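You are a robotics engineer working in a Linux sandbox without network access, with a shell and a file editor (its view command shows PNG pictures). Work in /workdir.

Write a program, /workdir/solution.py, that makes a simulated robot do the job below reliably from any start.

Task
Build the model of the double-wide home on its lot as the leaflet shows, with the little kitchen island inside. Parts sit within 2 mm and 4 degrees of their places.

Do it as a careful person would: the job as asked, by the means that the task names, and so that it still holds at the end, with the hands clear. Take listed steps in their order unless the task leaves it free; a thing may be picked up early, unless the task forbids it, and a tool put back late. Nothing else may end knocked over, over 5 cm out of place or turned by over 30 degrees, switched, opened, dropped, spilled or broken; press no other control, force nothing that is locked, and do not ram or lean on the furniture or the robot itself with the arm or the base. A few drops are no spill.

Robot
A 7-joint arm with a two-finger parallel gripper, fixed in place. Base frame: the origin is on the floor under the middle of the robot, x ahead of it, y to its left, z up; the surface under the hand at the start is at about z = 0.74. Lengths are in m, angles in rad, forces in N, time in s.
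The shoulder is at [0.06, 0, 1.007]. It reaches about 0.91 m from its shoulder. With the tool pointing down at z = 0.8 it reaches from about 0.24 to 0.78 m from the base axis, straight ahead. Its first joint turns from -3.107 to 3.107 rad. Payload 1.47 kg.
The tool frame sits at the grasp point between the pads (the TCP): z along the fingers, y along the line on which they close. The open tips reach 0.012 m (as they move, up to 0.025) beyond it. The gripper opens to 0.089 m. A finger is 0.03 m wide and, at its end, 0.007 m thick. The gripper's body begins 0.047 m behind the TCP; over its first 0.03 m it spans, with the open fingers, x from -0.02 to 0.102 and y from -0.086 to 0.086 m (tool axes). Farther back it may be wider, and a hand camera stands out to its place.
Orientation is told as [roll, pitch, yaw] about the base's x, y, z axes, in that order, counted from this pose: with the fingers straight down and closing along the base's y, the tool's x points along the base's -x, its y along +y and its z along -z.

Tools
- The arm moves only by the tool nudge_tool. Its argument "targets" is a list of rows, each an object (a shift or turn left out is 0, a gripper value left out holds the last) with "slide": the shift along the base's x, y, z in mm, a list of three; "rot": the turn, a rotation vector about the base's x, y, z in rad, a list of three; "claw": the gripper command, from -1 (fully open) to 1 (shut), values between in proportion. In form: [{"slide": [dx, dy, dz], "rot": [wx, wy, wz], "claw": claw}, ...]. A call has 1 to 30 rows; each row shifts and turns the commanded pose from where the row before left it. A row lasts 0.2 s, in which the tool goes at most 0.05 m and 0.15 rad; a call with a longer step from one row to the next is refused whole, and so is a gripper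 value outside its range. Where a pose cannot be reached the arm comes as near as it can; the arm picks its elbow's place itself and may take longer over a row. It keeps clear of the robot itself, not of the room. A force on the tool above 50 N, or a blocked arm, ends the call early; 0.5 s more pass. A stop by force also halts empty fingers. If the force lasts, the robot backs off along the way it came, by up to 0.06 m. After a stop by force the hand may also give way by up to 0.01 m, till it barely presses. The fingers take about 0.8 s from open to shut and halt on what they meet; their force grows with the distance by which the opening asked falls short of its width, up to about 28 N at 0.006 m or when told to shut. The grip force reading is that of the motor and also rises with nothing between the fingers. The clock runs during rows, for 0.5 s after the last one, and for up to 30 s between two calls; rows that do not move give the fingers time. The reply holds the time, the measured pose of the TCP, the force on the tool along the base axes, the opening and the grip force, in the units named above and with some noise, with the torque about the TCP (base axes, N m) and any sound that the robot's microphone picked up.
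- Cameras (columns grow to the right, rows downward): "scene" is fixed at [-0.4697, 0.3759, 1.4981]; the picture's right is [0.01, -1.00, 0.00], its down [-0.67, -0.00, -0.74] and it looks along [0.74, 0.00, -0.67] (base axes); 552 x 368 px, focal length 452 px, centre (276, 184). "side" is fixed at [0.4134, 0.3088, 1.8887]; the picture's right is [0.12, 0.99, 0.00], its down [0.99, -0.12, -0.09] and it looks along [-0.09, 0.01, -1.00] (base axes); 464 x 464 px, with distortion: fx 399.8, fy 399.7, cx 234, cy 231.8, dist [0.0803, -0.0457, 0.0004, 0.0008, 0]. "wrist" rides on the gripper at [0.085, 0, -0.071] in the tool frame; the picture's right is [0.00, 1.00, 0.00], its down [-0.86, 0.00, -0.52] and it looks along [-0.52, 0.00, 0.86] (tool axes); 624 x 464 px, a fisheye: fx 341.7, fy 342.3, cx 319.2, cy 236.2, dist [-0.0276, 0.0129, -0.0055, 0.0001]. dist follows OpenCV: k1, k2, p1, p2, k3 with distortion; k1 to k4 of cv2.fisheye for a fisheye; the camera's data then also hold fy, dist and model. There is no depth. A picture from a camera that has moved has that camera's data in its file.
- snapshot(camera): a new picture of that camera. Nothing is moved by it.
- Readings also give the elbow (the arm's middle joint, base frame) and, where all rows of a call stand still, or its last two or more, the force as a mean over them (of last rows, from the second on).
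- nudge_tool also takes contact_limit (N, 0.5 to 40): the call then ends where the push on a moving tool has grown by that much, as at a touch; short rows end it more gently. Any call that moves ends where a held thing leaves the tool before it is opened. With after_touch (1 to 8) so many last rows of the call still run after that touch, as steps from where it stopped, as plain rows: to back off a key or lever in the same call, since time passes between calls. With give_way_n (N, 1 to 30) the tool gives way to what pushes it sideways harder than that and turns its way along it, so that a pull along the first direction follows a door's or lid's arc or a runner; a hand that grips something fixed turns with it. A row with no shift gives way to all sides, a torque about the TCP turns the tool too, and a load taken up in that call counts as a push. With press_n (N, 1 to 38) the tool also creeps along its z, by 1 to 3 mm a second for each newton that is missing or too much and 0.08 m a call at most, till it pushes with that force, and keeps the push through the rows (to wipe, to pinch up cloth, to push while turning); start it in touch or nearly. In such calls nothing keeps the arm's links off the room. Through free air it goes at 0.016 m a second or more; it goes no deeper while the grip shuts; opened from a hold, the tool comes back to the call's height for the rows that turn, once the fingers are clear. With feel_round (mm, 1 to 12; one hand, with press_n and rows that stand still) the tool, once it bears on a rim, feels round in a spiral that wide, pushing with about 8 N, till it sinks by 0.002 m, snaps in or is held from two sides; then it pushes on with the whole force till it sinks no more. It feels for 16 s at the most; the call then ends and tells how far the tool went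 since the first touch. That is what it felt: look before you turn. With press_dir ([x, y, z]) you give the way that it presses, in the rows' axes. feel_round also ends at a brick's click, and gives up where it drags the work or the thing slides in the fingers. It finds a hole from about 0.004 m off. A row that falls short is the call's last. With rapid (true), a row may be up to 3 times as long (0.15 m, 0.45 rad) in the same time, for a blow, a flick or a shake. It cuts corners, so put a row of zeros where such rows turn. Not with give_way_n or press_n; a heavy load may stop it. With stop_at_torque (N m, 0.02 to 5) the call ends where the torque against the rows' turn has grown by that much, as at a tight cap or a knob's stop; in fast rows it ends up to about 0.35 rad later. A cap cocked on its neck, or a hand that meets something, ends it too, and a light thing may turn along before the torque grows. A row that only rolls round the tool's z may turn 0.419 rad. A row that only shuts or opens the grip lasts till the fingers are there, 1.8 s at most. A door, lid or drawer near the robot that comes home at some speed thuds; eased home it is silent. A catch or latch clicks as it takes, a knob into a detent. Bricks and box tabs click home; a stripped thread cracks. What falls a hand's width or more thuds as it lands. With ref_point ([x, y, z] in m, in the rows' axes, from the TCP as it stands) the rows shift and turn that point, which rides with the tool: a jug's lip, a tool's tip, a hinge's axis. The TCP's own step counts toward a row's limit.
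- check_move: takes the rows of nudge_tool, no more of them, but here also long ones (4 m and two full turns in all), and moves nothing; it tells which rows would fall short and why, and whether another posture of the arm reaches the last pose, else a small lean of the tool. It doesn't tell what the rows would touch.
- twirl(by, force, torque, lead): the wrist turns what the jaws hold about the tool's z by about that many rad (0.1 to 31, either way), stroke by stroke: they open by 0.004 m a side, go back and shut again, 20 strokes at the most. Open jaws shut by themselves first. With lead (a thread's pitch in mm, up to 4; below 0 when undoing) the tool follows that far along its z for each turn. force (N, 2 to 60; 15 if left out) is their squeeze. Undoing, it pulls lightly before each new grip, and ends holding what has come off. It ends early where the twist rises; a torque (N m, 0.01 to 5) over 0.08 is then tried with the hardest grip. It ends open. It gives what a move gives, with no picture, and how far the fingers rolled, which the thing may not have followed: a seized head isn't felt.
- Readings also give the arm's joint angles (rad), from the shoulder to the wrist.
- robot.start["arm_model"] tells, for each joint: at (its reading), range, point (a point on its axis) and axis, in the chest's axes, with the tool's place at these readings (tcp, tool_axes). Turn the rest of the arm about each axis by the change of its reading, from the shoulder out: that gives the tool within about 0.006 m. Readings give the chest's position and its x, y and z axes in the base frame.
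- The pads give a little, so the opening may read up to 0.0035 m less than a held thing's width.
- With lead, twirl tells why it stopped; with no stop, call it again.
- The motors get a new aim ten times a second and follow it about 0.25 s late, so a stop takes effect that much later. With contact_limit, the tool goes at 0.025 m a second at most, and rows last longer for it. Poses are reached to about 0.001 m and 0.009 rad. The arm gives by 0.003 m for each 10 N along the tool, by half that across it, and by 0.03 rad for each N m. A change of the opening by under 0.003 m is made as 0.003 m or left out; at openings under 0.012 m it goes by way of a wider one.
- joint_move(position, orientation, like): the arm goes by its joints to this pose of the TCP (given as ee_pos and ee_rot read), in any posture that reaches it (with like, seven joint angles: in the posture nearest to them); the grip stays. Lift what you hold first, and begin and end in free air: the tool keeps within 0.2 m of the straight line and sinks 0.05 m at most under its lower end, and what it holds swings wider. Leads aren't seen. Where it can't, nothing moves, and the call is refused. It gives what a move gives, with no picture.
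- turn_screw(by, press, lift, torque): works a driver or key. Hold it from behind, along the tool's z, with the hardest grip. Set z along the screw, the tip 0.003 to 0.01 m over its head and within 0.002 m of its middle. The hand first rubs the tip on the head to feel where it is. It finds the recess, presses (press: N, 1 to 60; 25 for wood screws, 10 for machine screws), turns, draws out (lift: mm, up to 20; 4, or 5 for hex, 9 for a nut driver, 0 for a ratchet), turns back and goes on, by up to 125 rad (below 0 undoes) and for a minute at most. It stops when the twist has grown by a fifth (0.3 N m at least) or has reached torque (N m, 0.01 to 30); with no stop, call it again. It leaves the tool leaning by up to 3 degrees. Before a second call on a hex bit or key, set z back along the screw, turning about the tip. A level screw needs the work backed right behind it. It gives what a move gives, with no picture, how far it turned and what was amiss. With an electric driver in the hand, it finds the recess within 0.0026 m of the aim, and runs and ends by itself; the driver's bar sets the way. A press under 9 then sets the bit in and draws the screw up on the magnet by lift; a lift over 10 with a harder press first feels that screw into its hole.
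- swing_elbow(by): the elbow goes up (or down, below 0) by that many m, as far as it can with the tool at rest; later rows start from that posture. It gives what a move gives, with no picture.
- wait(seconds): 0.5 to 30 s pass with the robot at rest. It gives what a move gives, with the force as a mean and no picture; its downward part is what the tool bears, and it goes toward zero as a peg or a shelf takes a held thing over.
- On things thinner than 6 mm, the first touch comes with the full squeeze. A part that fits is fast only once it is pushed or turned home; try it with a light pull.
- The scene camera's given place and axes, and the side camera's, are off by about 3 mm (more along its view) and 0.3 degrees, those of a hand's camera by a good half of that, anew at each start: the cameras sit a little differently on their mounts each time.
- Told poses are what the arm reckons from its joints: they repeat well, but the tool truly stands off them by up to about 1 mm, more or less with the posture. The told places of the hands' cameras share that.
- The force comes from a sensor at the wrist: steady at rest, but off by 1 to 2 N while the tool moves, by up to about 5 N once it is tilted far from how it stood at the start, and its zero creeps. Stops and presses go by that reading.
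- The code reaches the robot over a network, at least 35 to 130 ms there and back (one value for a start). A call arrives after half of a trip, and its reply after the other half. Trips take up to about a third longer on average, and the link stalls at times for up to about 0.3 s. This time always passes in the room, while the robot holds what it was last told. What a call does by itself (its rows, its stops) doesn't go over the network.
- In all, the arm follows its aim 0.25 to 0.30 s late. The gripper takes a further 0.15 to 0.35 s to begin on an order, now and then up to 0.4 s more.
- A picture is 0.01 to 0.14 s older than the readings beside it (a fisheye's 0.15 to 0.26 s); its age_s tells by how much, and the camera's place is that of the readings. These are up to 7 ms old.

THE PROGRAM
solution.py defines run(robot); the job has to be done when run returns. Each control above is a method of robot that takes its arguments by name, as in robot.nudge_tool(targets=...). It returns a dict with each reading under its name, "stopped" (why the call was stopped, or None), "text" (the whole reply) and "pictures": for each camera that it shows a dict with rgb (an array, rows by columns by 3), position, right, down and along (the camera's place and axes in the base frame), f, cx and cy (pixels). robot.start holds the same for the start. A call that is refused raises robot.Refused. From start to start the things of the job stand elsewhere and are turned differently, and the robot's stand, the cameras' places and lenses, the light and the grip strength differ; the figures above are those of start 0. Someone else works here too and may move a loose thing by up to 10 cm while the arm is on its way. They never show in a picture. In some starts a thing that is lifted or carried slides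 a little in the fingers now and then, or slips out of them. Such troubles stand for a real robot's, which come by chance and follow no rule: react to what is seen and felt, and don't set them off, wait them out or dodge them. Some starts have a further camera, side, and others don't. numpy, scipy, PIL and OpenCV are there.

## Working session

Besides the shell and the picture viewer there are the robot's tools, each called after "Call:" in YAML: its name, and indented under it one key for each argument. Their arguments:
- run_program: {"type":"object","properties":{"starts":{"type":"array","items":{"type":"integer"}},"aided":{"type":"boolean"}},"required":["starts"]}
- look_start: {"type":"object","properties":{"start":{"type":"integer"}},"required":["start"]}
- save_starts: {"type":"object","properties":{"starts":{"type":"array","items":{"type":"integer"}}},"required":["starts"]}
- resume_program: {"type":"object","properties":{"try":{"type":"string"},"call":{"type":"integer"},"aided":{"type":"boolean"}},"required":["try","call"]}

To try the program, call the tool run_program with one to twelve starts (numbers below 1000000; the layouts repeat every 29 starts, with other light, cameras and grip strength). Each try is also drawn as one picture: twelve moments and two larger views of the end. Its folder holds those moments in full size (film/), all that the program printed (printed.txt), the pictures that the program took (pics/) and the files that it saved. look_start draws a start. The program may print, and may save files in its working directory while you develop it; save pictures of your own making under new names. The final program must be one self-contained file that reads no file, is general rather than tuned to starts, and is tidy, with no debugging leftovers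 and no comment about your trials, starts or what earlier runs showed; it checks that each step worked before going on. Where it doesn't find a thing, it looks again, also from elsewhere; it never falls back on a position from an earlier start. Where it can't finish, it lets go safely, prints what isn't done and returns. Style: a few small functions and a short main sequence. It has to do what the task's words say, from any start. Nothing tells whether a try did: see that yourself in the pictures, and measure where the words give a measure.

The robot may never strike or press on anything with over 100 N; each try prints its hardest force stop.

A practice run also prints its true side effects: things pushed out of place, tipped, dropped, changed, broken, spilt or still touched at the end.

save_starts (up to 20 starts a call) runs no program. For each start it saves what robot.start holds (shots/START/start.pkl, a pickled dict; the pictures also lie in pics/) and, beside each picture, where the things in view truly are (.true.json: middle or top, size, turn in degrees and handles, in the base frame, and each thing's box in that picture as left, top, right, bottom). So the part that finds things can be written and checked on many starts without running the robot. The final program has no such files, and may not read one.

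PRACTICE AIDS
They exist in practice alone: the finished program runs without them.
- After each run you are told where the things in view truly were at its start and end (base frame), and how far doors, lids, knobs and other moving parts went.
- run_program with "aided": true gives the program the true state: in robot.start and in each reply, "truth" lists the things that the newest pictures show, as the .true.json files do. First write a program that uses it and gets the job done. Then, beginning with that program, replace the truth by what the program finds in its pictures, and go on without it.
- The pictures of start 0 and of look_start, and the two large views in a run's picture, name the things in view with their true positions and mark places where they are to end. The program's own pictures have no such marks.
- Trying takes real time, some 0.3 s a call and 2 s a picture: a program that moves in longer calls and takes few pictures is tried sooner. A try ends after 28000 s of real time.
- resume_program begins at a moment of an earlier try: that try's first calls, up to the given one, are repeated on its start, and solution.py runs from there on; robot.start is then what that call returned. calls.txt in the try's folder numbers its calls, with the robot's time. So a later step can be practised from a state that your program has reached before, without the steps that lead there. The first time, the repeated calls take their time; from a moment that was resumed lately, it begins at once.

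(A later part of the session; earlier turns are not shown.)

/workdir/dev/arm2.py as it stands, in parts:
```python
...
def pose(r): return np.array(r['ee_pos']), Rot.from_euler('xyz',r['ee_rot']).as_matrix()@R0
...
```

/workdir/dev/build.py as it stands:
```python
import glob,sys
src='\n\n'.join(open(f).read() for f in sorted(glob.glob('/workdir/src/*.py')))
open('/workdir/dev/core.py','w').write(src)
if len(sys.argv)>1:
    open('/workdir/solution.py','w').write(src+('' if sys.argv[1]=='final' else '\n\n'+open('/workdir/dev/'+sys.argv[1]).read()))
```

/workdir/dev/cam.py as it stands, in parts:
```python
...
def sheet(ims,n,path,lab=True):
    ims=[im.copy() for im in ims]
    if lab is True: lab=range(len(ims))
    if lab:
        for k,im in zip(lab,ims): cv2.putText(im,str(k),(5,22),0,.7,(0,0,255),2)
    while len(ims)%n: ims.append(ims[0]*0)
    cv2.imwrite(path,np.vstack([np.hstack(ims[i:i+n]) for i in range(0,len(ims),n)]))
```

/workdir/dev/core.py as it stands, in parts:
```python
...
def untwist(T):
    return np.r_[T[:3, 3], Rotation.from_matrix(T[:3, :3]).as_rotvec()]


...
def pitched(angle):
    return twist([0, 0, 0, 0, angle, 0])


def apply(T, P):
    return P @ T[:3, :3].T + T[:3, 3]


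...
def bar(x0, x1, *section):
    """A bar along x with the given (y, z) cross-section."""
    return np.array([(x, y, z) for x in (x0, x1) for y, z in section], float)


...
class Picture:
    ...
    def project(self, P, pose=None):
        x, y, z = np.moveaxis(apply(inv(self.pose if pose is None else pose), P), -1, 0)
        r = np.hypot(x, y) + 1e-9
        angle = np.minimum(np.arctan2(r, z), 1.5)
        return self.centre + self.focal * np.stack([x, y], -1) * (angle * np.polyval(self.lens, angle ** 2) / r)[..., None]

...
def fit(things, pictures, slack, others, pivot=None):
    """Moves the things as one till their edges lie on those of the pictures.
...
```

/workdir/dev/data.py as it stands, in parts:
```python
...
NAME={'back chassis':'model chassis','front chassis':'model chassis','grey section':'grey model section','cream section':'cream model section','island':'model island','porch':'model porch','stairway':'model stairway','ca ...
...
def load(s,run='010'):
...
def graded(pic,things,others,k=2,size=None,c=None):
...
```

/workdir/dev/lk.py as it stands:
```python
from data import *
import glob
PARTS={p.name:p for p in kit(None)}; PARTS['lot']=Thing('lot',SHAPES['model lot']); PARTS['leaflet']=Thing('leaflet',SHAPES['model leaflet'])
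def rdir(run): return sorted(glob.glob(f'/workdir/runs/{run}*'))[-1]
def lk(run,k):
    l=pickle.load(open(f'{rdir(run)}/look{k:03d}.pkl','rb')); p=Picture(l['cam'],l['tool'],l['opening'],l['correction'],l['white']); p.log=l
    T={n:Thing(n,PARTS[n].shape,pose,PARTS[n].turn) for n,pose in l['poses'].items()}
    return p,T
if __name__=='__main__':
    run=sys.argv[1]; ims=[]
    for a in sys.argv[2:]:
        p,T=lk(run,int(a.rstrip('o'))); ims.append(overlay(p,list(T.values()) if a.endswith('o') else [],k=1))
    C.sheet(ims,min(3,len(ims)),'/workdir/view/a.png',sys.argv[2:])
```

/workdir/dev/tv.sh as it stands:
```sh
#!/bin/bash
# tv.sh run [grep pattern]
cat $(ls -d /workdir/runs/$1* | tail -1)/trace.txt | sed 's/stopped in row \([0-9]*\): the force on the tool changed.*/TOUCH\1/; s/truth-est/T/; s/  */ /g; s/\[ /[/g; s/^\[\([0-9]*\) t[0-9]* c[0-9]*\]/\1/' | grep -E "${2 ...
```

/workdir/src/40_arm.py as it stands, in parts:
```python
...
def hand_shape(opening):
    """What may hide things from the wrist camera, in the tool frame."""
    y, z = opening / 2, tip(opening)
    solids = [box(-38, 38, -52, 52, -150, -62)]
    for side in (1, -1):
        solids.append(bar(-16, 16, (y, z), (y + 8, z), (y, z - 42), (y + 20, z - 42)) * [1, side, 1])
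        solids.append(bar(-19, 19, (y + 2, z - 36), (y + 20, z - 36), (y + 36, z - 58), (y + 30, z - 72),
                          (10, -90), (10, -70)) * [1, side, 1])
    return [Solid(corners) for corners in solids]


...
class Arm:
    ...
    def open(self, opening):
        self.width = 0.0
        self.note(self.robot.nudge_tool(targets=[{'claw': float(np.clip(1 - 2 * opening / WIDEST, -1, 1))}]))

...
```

```bash
cd /workdir; dev/tv.sh 019_start4 | awk '$1>=138 && $1<=152 || $1>=230 && $1<=242' | cut -c1-190; echo; dev/tv.sh 019_start13 | awk '$1>=182 && $1<=191 || $1>=340 && $1<=350' | cut -c1-190
```

```text
138 look 30 sight INHAND [-1.66 -0.76 -0.03] tilt 0
138 fit lot+2 0.84/784 [0.29 0.2 -0.55] [-0.76 2.57 -0.37] T [-0.84 0.28 0.6 ] yaw 0.4 tilt 0
138 fit grey section+0 0.82/674 [-0.31 -0.04 -0.08] [-0.92 -0.76 -1.98] T [-1.36 0.62 -0.29] yaw 0.4 tilt 0
138 fit grey section+0 0.83/675 [-0.32 -0.02 -0.08] [-1.19 -5.23 -2. ] T [-1.26 0.65 -0.33] yaw 0.3 tilt 0
139 nudge [-0.04 0.2 -81.87] -> [514.3 54.8 819.9] F [0.1 0.1 -0.9] op 4.0 
141 look 31 sight INHAND [-0.93 -0.67 -0.5 ] tilt 0
141 fit lot+2 0.81/544 [-0.83 -0.38 0.43] [-3.4 -0.05 -1.68] T [-1.33 0.99 -0.2 ] yaw 0.5 tilt 0
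141 fit grey section+0 0.87/675 [0.06 0.04 0.07] [-0.89 -0.5 -0.28] T [-0.79 0.64 0.37] yaw 0.3 tilt 0
141 fit grey section+0 0.87/675 [0.08 0.03 0.09] [-0.94 -1.27 -0.1 ] T [-0.78 0.64 0.4 ] yaw 0.3 tilt 0
144 look 32 sight INHAND [-0.68 -0.74 -0.15] tilt 0
144 fit lot+2 0.76/519 [0.34 0.27 0.42] [-1.82 -0.92 3.53] T [-1.12 0.9 -0.29] yaw 0.3 tilt 0
144 fit grey section+0 0.87/675 [0.07 -0.17 -0.16] [0.03 -0.46 0.31] T [-0.51 0.57 -0.11] yaw 0.3 tilt 0
144 fit grey section+0 0.87/675 [0.08 -0.15 -0.29] [-0.19 -1.5 0.29] T [-0.52 0.59 -0.22] yaw 0.3 tilt 0
146 nudge [0.02 0.01 -12. ] -> [514.4 53.3 812.1] F [0.2 0.2 -1. ] op 4.0 TOUCH9
147 nudge [0 0 0] -> [507.6 48.8 808.1] F [4.7 -0.1 1.3] op 4.3 uch: [-0.0068, -0.0045, 0.0]
147 PRESS 5 {'feel_round': 4} from 3.8 to -0.2 [-6.8 -4.5]
148 nudge [0 0 0] -> [507.6 48.9 808. ] F [2.5 0.6 7.2] op 4.3 
148 PRESS 8 {} from -0.2 to -0.3 [0. 0.1]
149 nudge [0 0 0] 0.6779279279279279 -> [507.5 48.9 807.9] F [0. 0.2 0.2] op 13.9 
152 look 33 check_seat 
152 fit lot+2 0.77/494 [-3.17 6.14 0.1 ] [2.03 2.25 18.13] T [-1.48 -0.1 -0.24] yaw 0.2 tilt 0
152 fit grey section+0 0.81/806 [-0.72 -0.02 0.15] [-4.35 -0.65 4.01] T [-1.58 0.58 -0.24] yaw -0.0 tilt 0
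152 PLAN cream section 0.8 w4 at [0. 0. 37.65] pitch 0 head 90
232 look 50 sight INHAND [-1.14 -0.85 -0.36] tilt 0
232 fit lot+4 0.80/862 [0.11 -0.05 -0.01] [-0.85 2.01 0.5 ] T [-1.59 0.79 0.08] yaw 0.2 tilt 0
232 fit cream section+0 0.84/598 [-0.05 0.08 0.01] [0.05 -0.07 -0.23] T [-1. 0.84 -0.01] yaw 0.0 tilt 0
232 fit island+0 0.75/128 [0.01 0. -0. ] [-0.08 0.06 0.08] T [1.81 1.11 4.18] yaw -0.2 tilt 0
232 fit island+0 0.81/127 [1.05 0. -1.73] [-0.08 25.76 0.03] T [0.11 0.89 2.51] yaw -0.2 tilt 0
234 nudge [-0.04 0.08 -40. ] -> [454.9 83.1 803.3] F [0.1 -0.3 0.8] op 36.0 TOUCH30
235 nudge [0 0 0] -> [456.3 83.3 803. ] F [-2. -0.7 8.7] op 36.0 
235 PRESS 8 {} from 1.3 to 1.0 [1.4 0.2]
236 nudge [0 0 0] -0.03603603603603611 -> [456. 83.3 803.1] F [0.3 -0.2 0.3] op 45.6 
239 look 51 check_seat 
239 fit lot+4 0.79/1474 [0.12 0.06 0. ] [0.09 1.02 1.42] T [-1.7 0.87 0.04] yaw 0.1 tilt 0
239 fit island+0 0.27/157 [-0.62 1.19 -0.94] [-13.32 0.01 -1.58] T [12.66 1.42 0.41] yaw 0.0 tilt 88
239 FAILED it does not sit in its place
240 nudge [0 0 0] -0.027027027027027195 -> [454.8 83.4 819.1] F [0.2 -0.2 0.2] op 45.6 
242 nudge [0 0 0] -1.0 -> [454.7 83.4 875.5] F [0.1 -0.4 0.1] op 88.7 

183 look 40 sight INHAND [1.79 -0.44 -0.09] tilt 0
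183 fit lot+4 0.77/875 [0.07 -0.07 0.16] [2.55 1.42 0.04] T [-0.34 1.47 -0.08] yaw -0.4 tilt 0
183 fit cream section+0 0.76/637 [-0.04 0.03 -0.02] [-0.15 -0.63 0.3 ] T [-0.74 0.6 -0.29] yaw -0.5 tilt 0
183 fit island+0 0.81/121 [-0.1 -0. -0.01] [0.23 -0.01 -0.14] T [1.64 0.25 2.26] yaw 0.4 tilt 0
183 fit island+0 0.81/121 [0.05 -0. -0.18] [0.21 0.15 -0.11] T [1.49 0.27 2.08] yaw 0.4 tilt 0
185 nudge [0.11 0.04 -40. ] -> [415.3 40.6 803. ] F [0.3 -0.4 -0.7] op 35.6 TOUCH30
186 nudge [0 0 0] -> [413.7 41.4 797.9] F [0.1 -0.7 -0.7] op 35.6 stopped in row 5: it sank and bears again, or is held from two sides uch: [-0.0019, 0.0007, -0.005]
186 PRESS 5 {'feel_round': 4} from 2.9 to -2.2 [-1.6 0.8]
187 nudge [0 0 0] -> [413.8 41.5 797.9] F [-3. -1.1 6.8] op 35.6 
187 PRESS 8 {} from -2.2 to -2.2 [0.1 0.1]
188 nudge [0 0 0] -0.027027027027027195 -> [413.5 41.5 797.9] F [0.2 -0.5 -1.2] op 45.5 
191 look 41 check_seat 
191 fit lot+4 0.78/1450 [0.07 -0.42 0.3 ] [2.03 2.83 0.73] T [-1.01 1.45 -0.16] yaw -0.4 tilt 0
191 fit island+0 0.77/175 [-0.41 0.53 -0.12] [-5.21 0.62 -0.81] T [-0.58 0.51 -0.81] yaw 0.5 tilt 0
191 PLAN chimney roof 2.1 w14 at [0. -2.34 49.74] pitch 10 head -90
341 look 72 sight INHAND [1. -0.14 0.35] tilt 1
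341 fit lot+8 0.79/279 [0.08 -0.69 0.25] [-9.6 -0.38 0.1 ] T [-0.97 1.14 0.11] yaw -0.3 tilt 0
341 fit porch+0 0.81/45 [-0.18 0.03 -0.01] [0.03 -0.03 -0.06] T [-0.34 0.95 -0.34] yaw -0.1 tilt 1
341 fit porch+0 0.82/45 [-0.04 0. -0.61] [0.02 23.83 -0.02] T [-0.96 1. -1.19] yaw 179.9 tilt 1
343 nudge [-0.12 0.01 -13. ] -> [348.5 -21.9 781. ] F [-0.5 -0.4 -0.2] op 58.0 TOUCH10
344 nudge [0 0 0] -> [348.5 -21.9 780.7] F [-4.7 0.1 8.1] op 58.0 
344 PRESS 8 {} from 0.2 to -0.1 [0. 0.]
345 nudge [0 0 0] -0.5315315315315317 -> [348.6 -21.9 780.7] F [-0.1 -0.6 -0.8] op 68.0 
348 look 73 check_seat 
348 fit lot+8 0.76/321 [-0.41 0.42 -0.36] [-7. 2.45 1.04] T [-0.29 0.73 0.54] yaw -0.4 tilt 0
348 fit porch+0 0.00/0 [0. -0. 0.] [0. 0. -0.] T [0.48 0.35 0.36] yaw -0.4 tilt 0
348 FAILED it does not sit in its place
349 nudge [0 0 0] -0.5315315315315317 -> [348.4 -22. 797.4] F [-0.2 -0.4 -0.8] op 68.0 
```

```bash
cd /workdir; export OMP_NUM_THREADS=1 OPENBLAS_NUM_THREADS=1; cat > dev/t25.py <<'E'
from lk import *
ims=[]
for run,k in (('019_start4',49),('019_start13',39),('016_start4',113+2),('019_start13',72),('016_start4',96),('016_start4',108)):
    p,T=lk(run,k); t=T[p.log['held']]
    c=p.project(apply(t.pose,(t.shape.low+t.shape.high)/2))
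    ims.append(graded(p,[t],list(T.values()),3,(200,150),c))
C.sheet(ims,3,'/workdir/view/a.png')
E
python3 dev/t25.py;  dev/tv.sh 019_start4 | awk '$1>=215 && $1<=230' | cut -c1-190; dev/tv.sh 019_start13 | awk '$1>=168 && $1<=181' | cut -c1-190
```

```text
216 look 46 pick 
216 fit island+0 0.75/193 [0.48 0.55 -0. ] [-0.05 0.02 13.73] T [-1.36 0.22 -0.55] yaw -0.3 tilt 0
217 nudge [0.73 0.05 -30. ] -> [424.1 318.8 768.9] F [0.2 -0.1 0.1] op 45.9 
219 look 47 pick 
219 fit island+0 0.73/193 [0.03 0.12 -0. ] [0.02 -0.01 -6.83] T [-1.46 0.15 -0.54] yaw 0.1 tilt 0
220 nudge [0 0 0] 1.0 -> [424. 318.9 769.2] F [0.2 -0.1 0.4] op 36.0 
225 look 48 sight INHAND [-0.55 -0.78 -0.36] tilt 0
225 fit lot+4 0.81/988 [-0.25 0.08 -0.39] [0.51 1.74 -2.57] T [-1.61 0.69 0.46] yaw 0.2 tilt 0
225 fit cream section+0 0.84/778 [-0.34 0.18 0.12] [-1.99 -1.85 1.65] T [-0.94 0.88 0.33] yaw 0.1 tilt 0
225 fit island+0 0.71/127 [-0.04 -0. 0.01] [-0.51 -0.04 0.6 ] T [-0.6 0.72 0.36] yaw -0.2 tilt 0
225 fit island+0 0.88/128 [-3.28 -0. 3.81] [-0.24 -2.3 0.32] T [2.66 1.13 4.17] yaw -0.2 tilt 0
227 nudge [0. 0. -44.55] -> [455. 83.3 842.4] F [0. 0. 0.2] op 36.0 
229 look 49 sight INHAND [-1.14 -0.85 -0.36] tilt 0
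229 fit lot+4 0.81/866 [0.1 0.05 0.02] [-1.17 2.09 -0.54] T [-1.64 0.73 0.05] yaw 0.2 tilt 0
229 fit cream section+0 0.85/599 [-0.1 -0. -0.02] [0.35 0.12 1.23] T [-0.99 0.84 -0.03] yaw 0.0 tilt 0
229 fit island+0 0.75/128 [0.24 0. 0.01] [-0.33 0.11 0.36] T [1.82 1.11 4.18] yaw -0.2 tilt 0
229 fit island+0 0.82/127 [1.21 0. -1.6 ] [-0.22 23.85 0.18] T [0.24 0.9 2.63] yaw -0.2 tilt 0
168 look 36 pick 
168 fit island+0 0.79/193 [0.22 -0.33 -0. ] [0.06 0.01 -1.55] T [-0.71 0.66 -0.49] yaw 0.1 tilt 0
169 nudge [0.38 -0.13 -30. ] -> [346.9 453.4 768.3] F [0.3 -0.3 -1.1] op 46.1 
171 look 37 pick 
171 fit island+0 0.63/193 [0.13 -0.24 -0. ] [0.08 -0.02 -2.3 ] T [-0.96 0.78 -0.49] yaw 0.2 tilt 0
172 nudge [0 0 0] 1.0 -> [346.9 453.6 768.8] F [0.3 -0.2 -0.5] op 35.6 
177 look 38 sight INHAND [1.59 0.16 0.39] tilt 0
177 fit lot+4 0.80/989 [-0.51 0.32 -0.02] [1.45 0.55 -1.13] T [-0.54 1.21 0.06] yaw -0.3 tilt 0
177 fit cream section+0 0.80/785 [-0.21 0.17 0.15] [1.7 0.14 -0.35] T [-0.83 0.46 -0.11] yaw -0.3 tilt 0
177 fit island+0 0.57/121 [0.51 -0. 0.03] [0.07 0.07 -0.05] T [1.05 -0.28 -0.36] yaw 0.4 tilt 0
177 fit island+0 0.90/121 [0.08 -0. 2.14] [-0.04 -8.02 0.19] T [1.65 -0.35 1.74] yaw 0.4 tilt 0
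178 nudge [0.31 0.63 -45.72] -> [415.5 40.7 840. ] F [0.4 -0.3 -0.9] op 35.6 
180 look 39 sight INHAND [1.79 -0.4 0.01] tilt 0
180 fit lot+4 0.80/876 [0.25 -0.28 0.06] [2.34 0.99 1.08] T [-0.34 1.43 0.01] yaw -0.4 tilt 0
180 fit cream section+0 0.79/637 [-0.07 0.09 0.04] [-0.68 -0.8 1.43] T [-0.71 0.6 -0.22] yaw -0.4 tilt 0
180 fit island+0 0.84/121 [0.36 0. 0.02] [-0.01 0.06 0.05] T [1.54 0.22 2.16] yaw 0.4 tilt 0
180 fit island+0 0.84/121 [0.41 0. -0. ] [-0.03 -0.33 0.09] T [1.51 0.23 2.14] yaw 0.4 tilt 0
```

View /workdir/view/a.png

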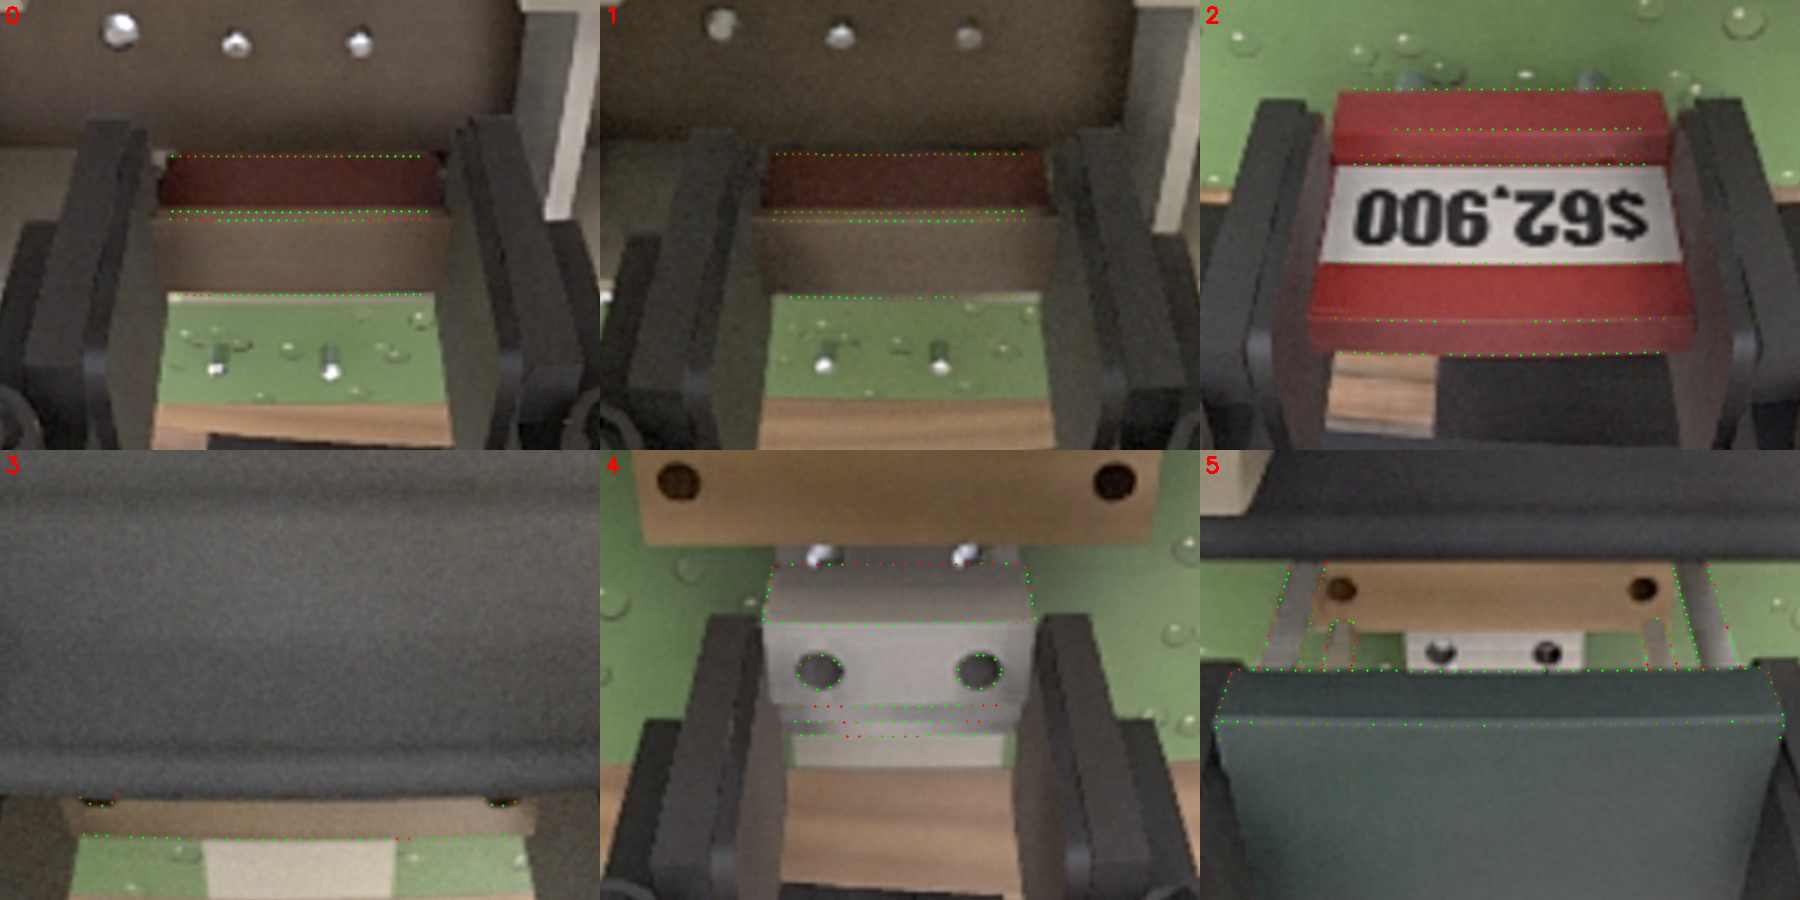

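```bash
cd /workdir; export OMP_NUM_THREADS=1 OPENBLAS_NUM_THREADS=1; python3 - <<'E'
def sub(f,a,b,n=1):
    s=open(f).read(); assert s.count(a)>=1,(f,a); open(f,'w').write(s.replace(a,b,n))
sub('src/40_arm.py',"bar(-16, 16, (y, z), (y + 8, z), (y, z - 42), (y + 20, z - 42))","bar(-16, 16, (y + 3, z), (y + 8, z), (y + 3, z - 42), (y + 20, z - 42))")
sub('src/40_arm.py',"bar(-19, 19, (y + 2, z - 36),","bar(-19, 19, (y + 3, z - 36),")
E
python3 dev/build.py; cat > dev/t26.py <<'E'
from lk import *
import collections
S=collections.defaultdict(list)
for d in sorted(glob.glob('/workdir/runs/01[569]*')):
    run=d.split('/')[-1]; prior=None
    for f in sorted(glob.glob(d+'/look*.pkl')):
        l=pickle.load(open(f,'rb')); k=int(f[-7:-4])
        if not l['held']: prior=None; continue
        name=l['held']; p,T=lk(run,k); t=T[name]; o=[x for x in T.values() if x is not t]
        if prior is None: prior=inv(p.tool)@t.pose; n=0
        n+=1
        if n>3: continue
        mid=(t.shape.low+t.shape.high)/2; a=p.tool@prior
        tr=[1000*np.array(x['centre']) for x in l['truth'] if x['name']==NAME.get(name,name)]
        if not tr: continue
        tr=apply(inv(p.tool),min(tr,key=lambda x:norm(x-a[:3,3])))
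        off=lambda:apply(inv(p.tool)@t.pose,mid)-tr
        t.pose=a; e0=off(); s1=fit([t],[p],(0.3,0.4,0.08,0.003,0.001,0.003),o,p.tool); e1=off()
        t.pose=a; lv=p.tool@pitched(np.arctan2(-p.tool[2,0],-p.tool[2,2])); s2=fit([t],[p],(2.5,0.4,4,0.003,0.07,0.003),o,lv); e2=off(); dp=untwist(inv(lv)@t.pose@inv(a)@lv)
        S[name].append((run,k,e0,s1[0],e1,s2[0],e2,dp,s2[1]))
for name,R in S.items():
    print(name)
    for run,k,e0,s1,e1,s2,e2,dp,n in R:
        if name in sys.argv[1:] or abs(e2[2])>1.3 or abs(e0[2])>1.3 or abs(e0[0])>1.7: print(f'   {run:12}{k:4} prior',e0[::2].round(1),f'tight {s1:.2f}',e1[::2].round(1),f'wide {s2:.2f}/{n}',e2[::2].round(1),'moved',dp[[0,2]].round(1),round(np.degrees(dp[4]),1))
    E=np.array([r[6] for r in R]); print('   wide z err mean %.1f sd %.1f; x %.1f sd %.1f'%(E[:,2].mean(),E[:,2].std(),E[:,0].mean(),E[:,0].std()), ' prior z median %.1f'%np.median([r[2][2] for r in R]))
E
python3 dev/t26.py island
```

```text
back chassis
   wide z err mean 0.0 sd 0.3; x -0.4 sd 0.4  prior z median 0.2
front chassis
   015_start1    20 prior [ 0.5 -3.9] tight 0.49 [ 1.2 -3.8] wide 0.79/648 [-0.8 -0.3] moved [-1.7  3.6] 0.9
   015_start1    21 prior [ 0.8 -3.8] tight 0.49 [ 1.7 -3.7] wide 0.78/648 [-0.4 -0.2] moved [-1.6  3.6] 0.7
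   wide z err mean -0.1 sd 0.3; x 0.5 sd 0.6  prior z median -0.1
grey section
   wide z err mean -0.2 sd 0.4; x 0.2 sd 0.7  prior z median 0.1
cream section
   016_start2    39 prior [ 0.2 -6.9] tight 0.32 [ 1.1 -6.8] wide 0.84/755 [ 0.4 -0.6] moved [0.2 6.3] 0.3
   016_start2    40 prior [ 0.4 -7.1] tight 0.31 [ 1.1 -7.1] wide 0.83/658 [ 1.2 -0.5] moved [0.7 6.6] 0.4
   016_start2    41 prior [ 0.1 -6.4] tight 0.31 [ 0.4 -6.4] wide 0.81/648 [0.4 0.2] moved [0.2 6.6] 0.4
   wide z err mean -0.2 sd 0.3; x 0.7 sd 0.6  prior z median -0.1
island
   015_start9    39 prior [-0.5  0.6] tight 0.74 [-0.5  0.7] wide 0.81/191 [-2.6  3. ] moved [-1.8  2.3] -0.7
   015_start9    40 prior [-0.3  0.3] tight 0.62 [0.2 0.4] wide 0.67/193 [ 2.9 -3.4] moved [ 4.2 -3.8] -2.7
   015_start9    41 prior [-0.3  0.3] tight 0.62 [0.2 0.4] wide 0.66/193 [ 3.5 -4. ] moved [ 4.7 -4.5] -2.3
   016_start1    43 prior [0.2 1.7] tight 0.74 [-0.   1.7] wide 0.75/179 [-0.8  2.5] moved [-1.1  0.8] 0.3
   016_start1    44 prior [0.4 1.6] tight 0.69 [0.2 1.5] wide 0.70/194 [1.7 0.2] moved [ 0.5 -1.4] 2.0
   016_start1    45 prior [0.4 1.6] tight 0.71 [0.2 1.5] wide 0.70/194 [1.8 0.2] moved [ 0.6 -1.4] 2.0
   016_start2    46 prior [ 0.9 -0.6] tight 0.61 [ 1.3 -0.6] wide 0.78/180 [-1.6  2.8] moved [-2.4  3.5] -0.2
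   016_start2    47 prior [0.5 0.1] tight 0.58 [1.  0.1] wide 0.59/194 [ 3.3 -3. ] moved [ 3.8 -3. ] -2.5
   016_start2    48 prior [0.5 0.1] tight 0.52 [0.8 0.1] wide 0.63/180 [ 2.4 -1.9] moved [ 3.  -1.9] -2.7
   016_start4    53 prior [-0.6  0.1] tight 0.76 [0.2 0.2] wide 0.86/178 [-1.1  1.8] moved [-0.4  1.3] -1.8
   016_start4    57 prior [1.5 0.2] tight 0.71 [1.5 0.2] wide 0.76/193 [0.4 1.4] moved [-1.9  1.3] 2.0
   016_start4    58 prior [0.6 0.2] tight 0.56 [0.2 0.1] wide 0.56/193 [ 1.  -0.7] moved [ 4.2 -0.8] -8.8
   016_start4    59 prior [0.7 0.2] tight 0.55 [0.3 0.1] wide 0.59/193 [ 1.4 -0.9] moved [ 1.8 -1.1] -2.6
   019_start13   38 prior [-1.6 -0.4] tight 0.50 [-1.  -0.4] wide 0.73/193 [-1.6  1.6] moved [0.2 2. ] -0.5
   019_start13   39 prior [-1.8 -0. ] tight 0.70 [0.3 0.1] wide 0.72/178 [-0.8  1.4] moved [1.2 1.4] -0.5
   019_start13   40 prior [-1.8  0.1] tight 0.66 [0.1 0.2] wide 0.69/178 [-1.6  2.2] moved [0.3 2.1] -0.3
   019_start4    44 prior [ 0.9 -0.3] tight 0.71 [ 1.1 -0.2] wide 0.74/193 [-0.7  2.2] moved [-1.5  1.5] -2.4
   019_start4    48 prior [0.5 0.4] tight 0.64 [0.5 0.4] wide 0.75/193 [-2.   3.2] moved [-2.3  2.8] -0.5
   019_start4    49 prior [1.1 0.4] tight 0.56 [1.4 0.4] wide 0.67/193 [-0.3  2.6] moved [-2.   2.3] 1.2
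   019_start4    50 prior [1.1 0.4] tight 0.55 [1.4 0.4] wide 0.66/193 [-0.   2.3] moved [-1.7  2. ] 1.3
   wide z err mean 0.7 sd 2.2; x 0.3 sd 1.8  prior z median 0.2
chimney roof
   016_start2    53 prior [ 0.7 -2.9] tight 0.48 [ 1.8 -2.9] wide 0.69/396 [0.6 0.1] moved [-2.2  3. ] 4.0
   016_start2    54 prior [ 0.5 -3.4] tight 0.41 [ 1.5 -3.4] wide 0.67/396 [ 2.3 -1. ] moved [1.6 2.3] 0.6
   016_start2    55 prior [ 1.7 -2.9] tight 0.45 [ 2.5 -2.9] wide 0.67/397 [ 3.3 -0.7] moved [1.4 2.2] 0.4
   wide z err mean -0.2 sd 0.5; x 0.8 sd 0.9  prior z median 0.0
cooler roof
   016_start1    66 prior [-0.9  0.1] tight 0.63 [-0.5  0.1] wide 0.59/379 [2.  2.7] moved [-0.3  2.3] 5.7
   019_start13   53 prior [-0.6 -0.1] tight 0.83 [ 0.5 -0. ] wide 0.80/639 [-0.2  1.7] moved [-0.2  1.8] 1.0
   wide z err mean 0.4 sd 0.9; x 0.5 sd 0.8  prior z median -0.5
ridge cap
   015_start9    60 prior [-1.3 -4. ] tight 0.53 [-1.4 -3.9] wide 0.72/249 [-1.  -0.1] moved [-1.5  2.5] 3.6
   015_start9    61 prior [-1.3 -4. ] tight 0.57 [-1.1 -4. ] wide 0.72/249 [-0.7  0.2] moved [-1.5  2.7] 3.7
   015_start9    62 prior [-1.  -3.8] tight 0.55 [-1.1 -3.8] wide 0.72/249 [-0.7 -0. ] moved [-1.8  2.3] 3.7
   016_start1    71 prior [ 2.3 -4.5] tight 0.57 [ 2.3 -4.5] wide 0.71/189 [-0.2  0.4] moved [-0.8  3.7] -3.2
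   016_start1    72 prior [ 2.3 -4.4] tight 0.51 [ 2.3 -4.4] wide 0.74/189 [0.4 0.2] moved [-0.   3.3] -3.3
   016_start1    73 prior [ 2.3 -4.4] tight 0.55 [ 2.3 -4.4] wide 0.77/189 [0.3 0.1] moved [-0.2  3.3] -3.3
   016_start2    67 prior [-3.6 -4.2] tight 0.64 [-3.8 -4.2] wide 0.79/163 [-2.9 -0.1] moved [2.4 2.7] -3.2
   016_start2    68 prior [-3.7 -3.8] tight 0.61 [-3.8 -3.8] wide 0.82/182 [-2.8  0.6] moved [2.8 2.8] -3.3
   016_start2    69 prior [-3.6 -3.2] tight 0.64 [-3.8 -3.3] wide 0.81/182 [-2.7  0.7] moved [2.8 2.4] -3.2
   wide z err mean 0.0 sd 0.4; x -1.1 sd 1.0  prior z median -3.8
porch
   016_start1    78 prior [ 1.1 -2.5] tight 0.46 [ 0.8 -2.5] wide 0.85/219 [ 0.2 -1.2] moved [-2.   0.9] 3.4
   016_start1    79 prior [ 1.3 -2.1] tight 0.52 [ 1.2 -2.2] wide 0.74/219 [ 0.3 -0.5] moved [-2.1  1.1] 3.2
   016_start1    80 prior [ 0.8 -2.2] tight 0.46 [ 0.6 -2.2] wide 0.75/219 [-0.2 -0.8] moved [-2.1  0.9] 3.4
   016_start2    76 prior [ 1.6 -1.6] tight 0.46 [ 1.6 -1.5] wide 0.82/237 [ 1.2 -0.2] moved [ 1.5 -0. ] -4.4
   016_start2    77 prior [ 1.6 -1.9] tight 0.57 [ 2.7 -1.9] wide 0.84/128 [1.1 0.1] moved [1.  1.1] -2.6
   016_start2    78 prior [ 1.5 -2.4] tight 0.60 [ 2.5 -2.3] wide 0.78/102 [ 1.4 -0.9] moved [1.1 0.6] -2.4
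   016_start4    89 prior [ 2.1 -1.1] tight 0.70 [ 2.5 -1. ] wide 0.83/113 [0.7 0.6] moved [-0.7  1.8] -1.2
   016_start4    90 prior [ 1.8 -0.7] tight 0.72 [ 2.1 -0.7] wide 0.83/82 [0.8 0.5] moved [-0.4  1.3] -0.9
   wide z err mean -0.3 sd 0.5; x 0.5 sd 0.6  prior z median -0.9
stairway
   015_start9    74 prior [ 0.5 -2. ] tight 0.59 [ 0.8 -2. ] wide 0.83/146 [-1.4  1.5] moved [-2.1  3.5] 0.7
   015_start9    75 prior [ 0.5 -1.9] tight 0.39 [ 0.2 -1.9] wide 0.69/157 [-1.5  2.5] moved [-2.7  4.5] 1.5
   015_start9    76 prior [ 1.1 -2.8] tight 0.42 [ 0.6 -2.8] wide 0.75/124 [-0.4  0.5] moved [-2.3  3.5] 1.9
   016_start1    90 prior [0.4 0.8] tight 0.72 [-0.3  0.7] wide 0.68/186 [-1.7  2.1] moved [-1.2  1.6] -2.5
   016_start4    96 prior [0.3 0.9] tight 0.71 [1.  0.9] wide 0.72/161 [0.7 1.4] moved [0.6 0.5] -0.5
   wide z err mean 1.0 sd 0.8; x -0.4 sd 0.9  prior z median 0.0
canopy
   016_start2   100 prior [-0.4  0.3] tight 0.65 [0.2 0.3] wide 0.60/244 [-3.9  2.9] moved [-1.6  2.5] -3.5
   wide z err mean 0.3 sd 0.9; x 0.2 sd 1.4  prior z median -0.0
sign
   016_start1   103 prior [0.1 0.6] tight 0.74 [-1.3  0.5] wide 0.73/256 [-2.4  1.5] moved [-2.5  1.3] 0.8
   016_start1   104 prior [0.1 1.1] tight 0.75 [-1.5  0.9] wide 0.74/257 [-2.8  2.2] moved [-2.9  1.6] 1.1
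   016_start1   105 prior [1.  1.3] tight 0.74 [-0.7  1.2] wide 0.78/251 [-0.2  0.5] moved [-1.3 -0.6] -0.1
   016_start2   106 prior [-0.5  1.1] tight 0.62 [-0.3  1.1] wide 0.64/192 [ 1.4 -1.9] moved [ 2.1 -3. ] -0.5
   016_start2   107 prior [-1.1  1. ] tight 0.57 [-1.  1.] wide 0.61/203 [ 0.8 -1.8] moved [ 2.4 -2.7] -1.4
   wide z err mean 0.2 sd 1.3; x -0.1 sd 1.4  prior z median 1.0
tree
   016_start2   112 prior [ 2.9 -3.8] tight 0.58 [ 2.2 -3.8] wide 0.61/146 [ 1.9 -3.7] moved [-0.9  0.1] -0.2
   016_start2   113 prior [ 3.1 -3.6] tight 0.49 [ 2.1 -3.7] wide 0.50/146 [ 2.  -3.8] moved [-1.  -0.2] -0.1
   016_start2   114 prior [ 3.  -3.6] tight 0.51 [ 2.3 -3.7] wide 0.53/147 [ 1.1 -2.9] moved [-2.1  0.7] 0.9
   016_start4   124 prior [ 2.6 -3.5] tight 0.58 [ 2.8 -3.4] wide 0.59/140 [ 2.2 -2.7] moved [-0.6  0.7] 0.4
   016_start4   125 prior [ 3.1 -3.7] tight 0.53 [ 3.2 -3.7] wide 0.51/139 [ 2.7 -3.2] moved [-0.6  0.5] 0.6
   016_start4   126 prior [ 3.1 -3.7] tight 0.55 [ 3.2 -3.7] wide 0.52/139 [ 2.6 -3.1] moved [-0.7  0.6] 0.7
   wide z err mean -3.2 sd 0.4; x 2.1 sd 0.5  prior z median -3.6
```

```bash
cd /workdir; export OMP_NUM_THREADS=1 OPENBLAS_NUM_THREADS=1; cat > dev/t27.py <<'E'
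from lk import *
def cases():
    out=[]
    for d in sorted(glob.glob('/workdir/runs/*')):
        run=d.split('/')[-1]
        for f in sorted(glob.glob(d+'/case*.pkl')):
            c=pickle.load(open(f,'rb'))
            if not c['looks']: continue
            L=[pickle.load(open(f'{d}/look{k:03d}.pkl','rb')) for k in c['looks']]
            for n in c['names']:
                ts=[t for l in L for t in l['truth'] if t['name']==NAME.get(n,n)]
                if 'chassis' in n:
                    oth=[p for m,p in L[-1]['poses'].items() if 'chassis' in m]
                    ts=[t for t in ts if all(norm(1000*np.array(t['centre'][:2])-p[:2,3])>25 for p in oth)]
                if not ts: continue
                t=min(ts,key=lambda t:norm(1000*np.array(t['centre'])-c['near']))
                if norm((1000*np.array(t['centre'])-c['near'])[:2])<270: out.append((run,c['looks'],n,c['near'],t))
    return out
if __name__=='__main__':
    CS=cases(); ims=[]; lab=[]
    for i,(run,looks,n,near,t) in enumerate(CS):
        if t['tilt']>3:
            p,T=lk(run,looks[0]); c=p.project(1000*np.array(t['centre'])); s=330 if t['size'][0]>.1 or t['size'][1]>.1 else 130
            ims.append(cv2.resize(graded(p,[],[],2,(s,s),c),(300,300))); lab.append(f'{i} {n} {t["tilt"]}')
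    C.sheet(ims,6,'/workdir/view/a.png',lab); print(len(CS))
E
python3 dev/t27.py
```

```text
45
```

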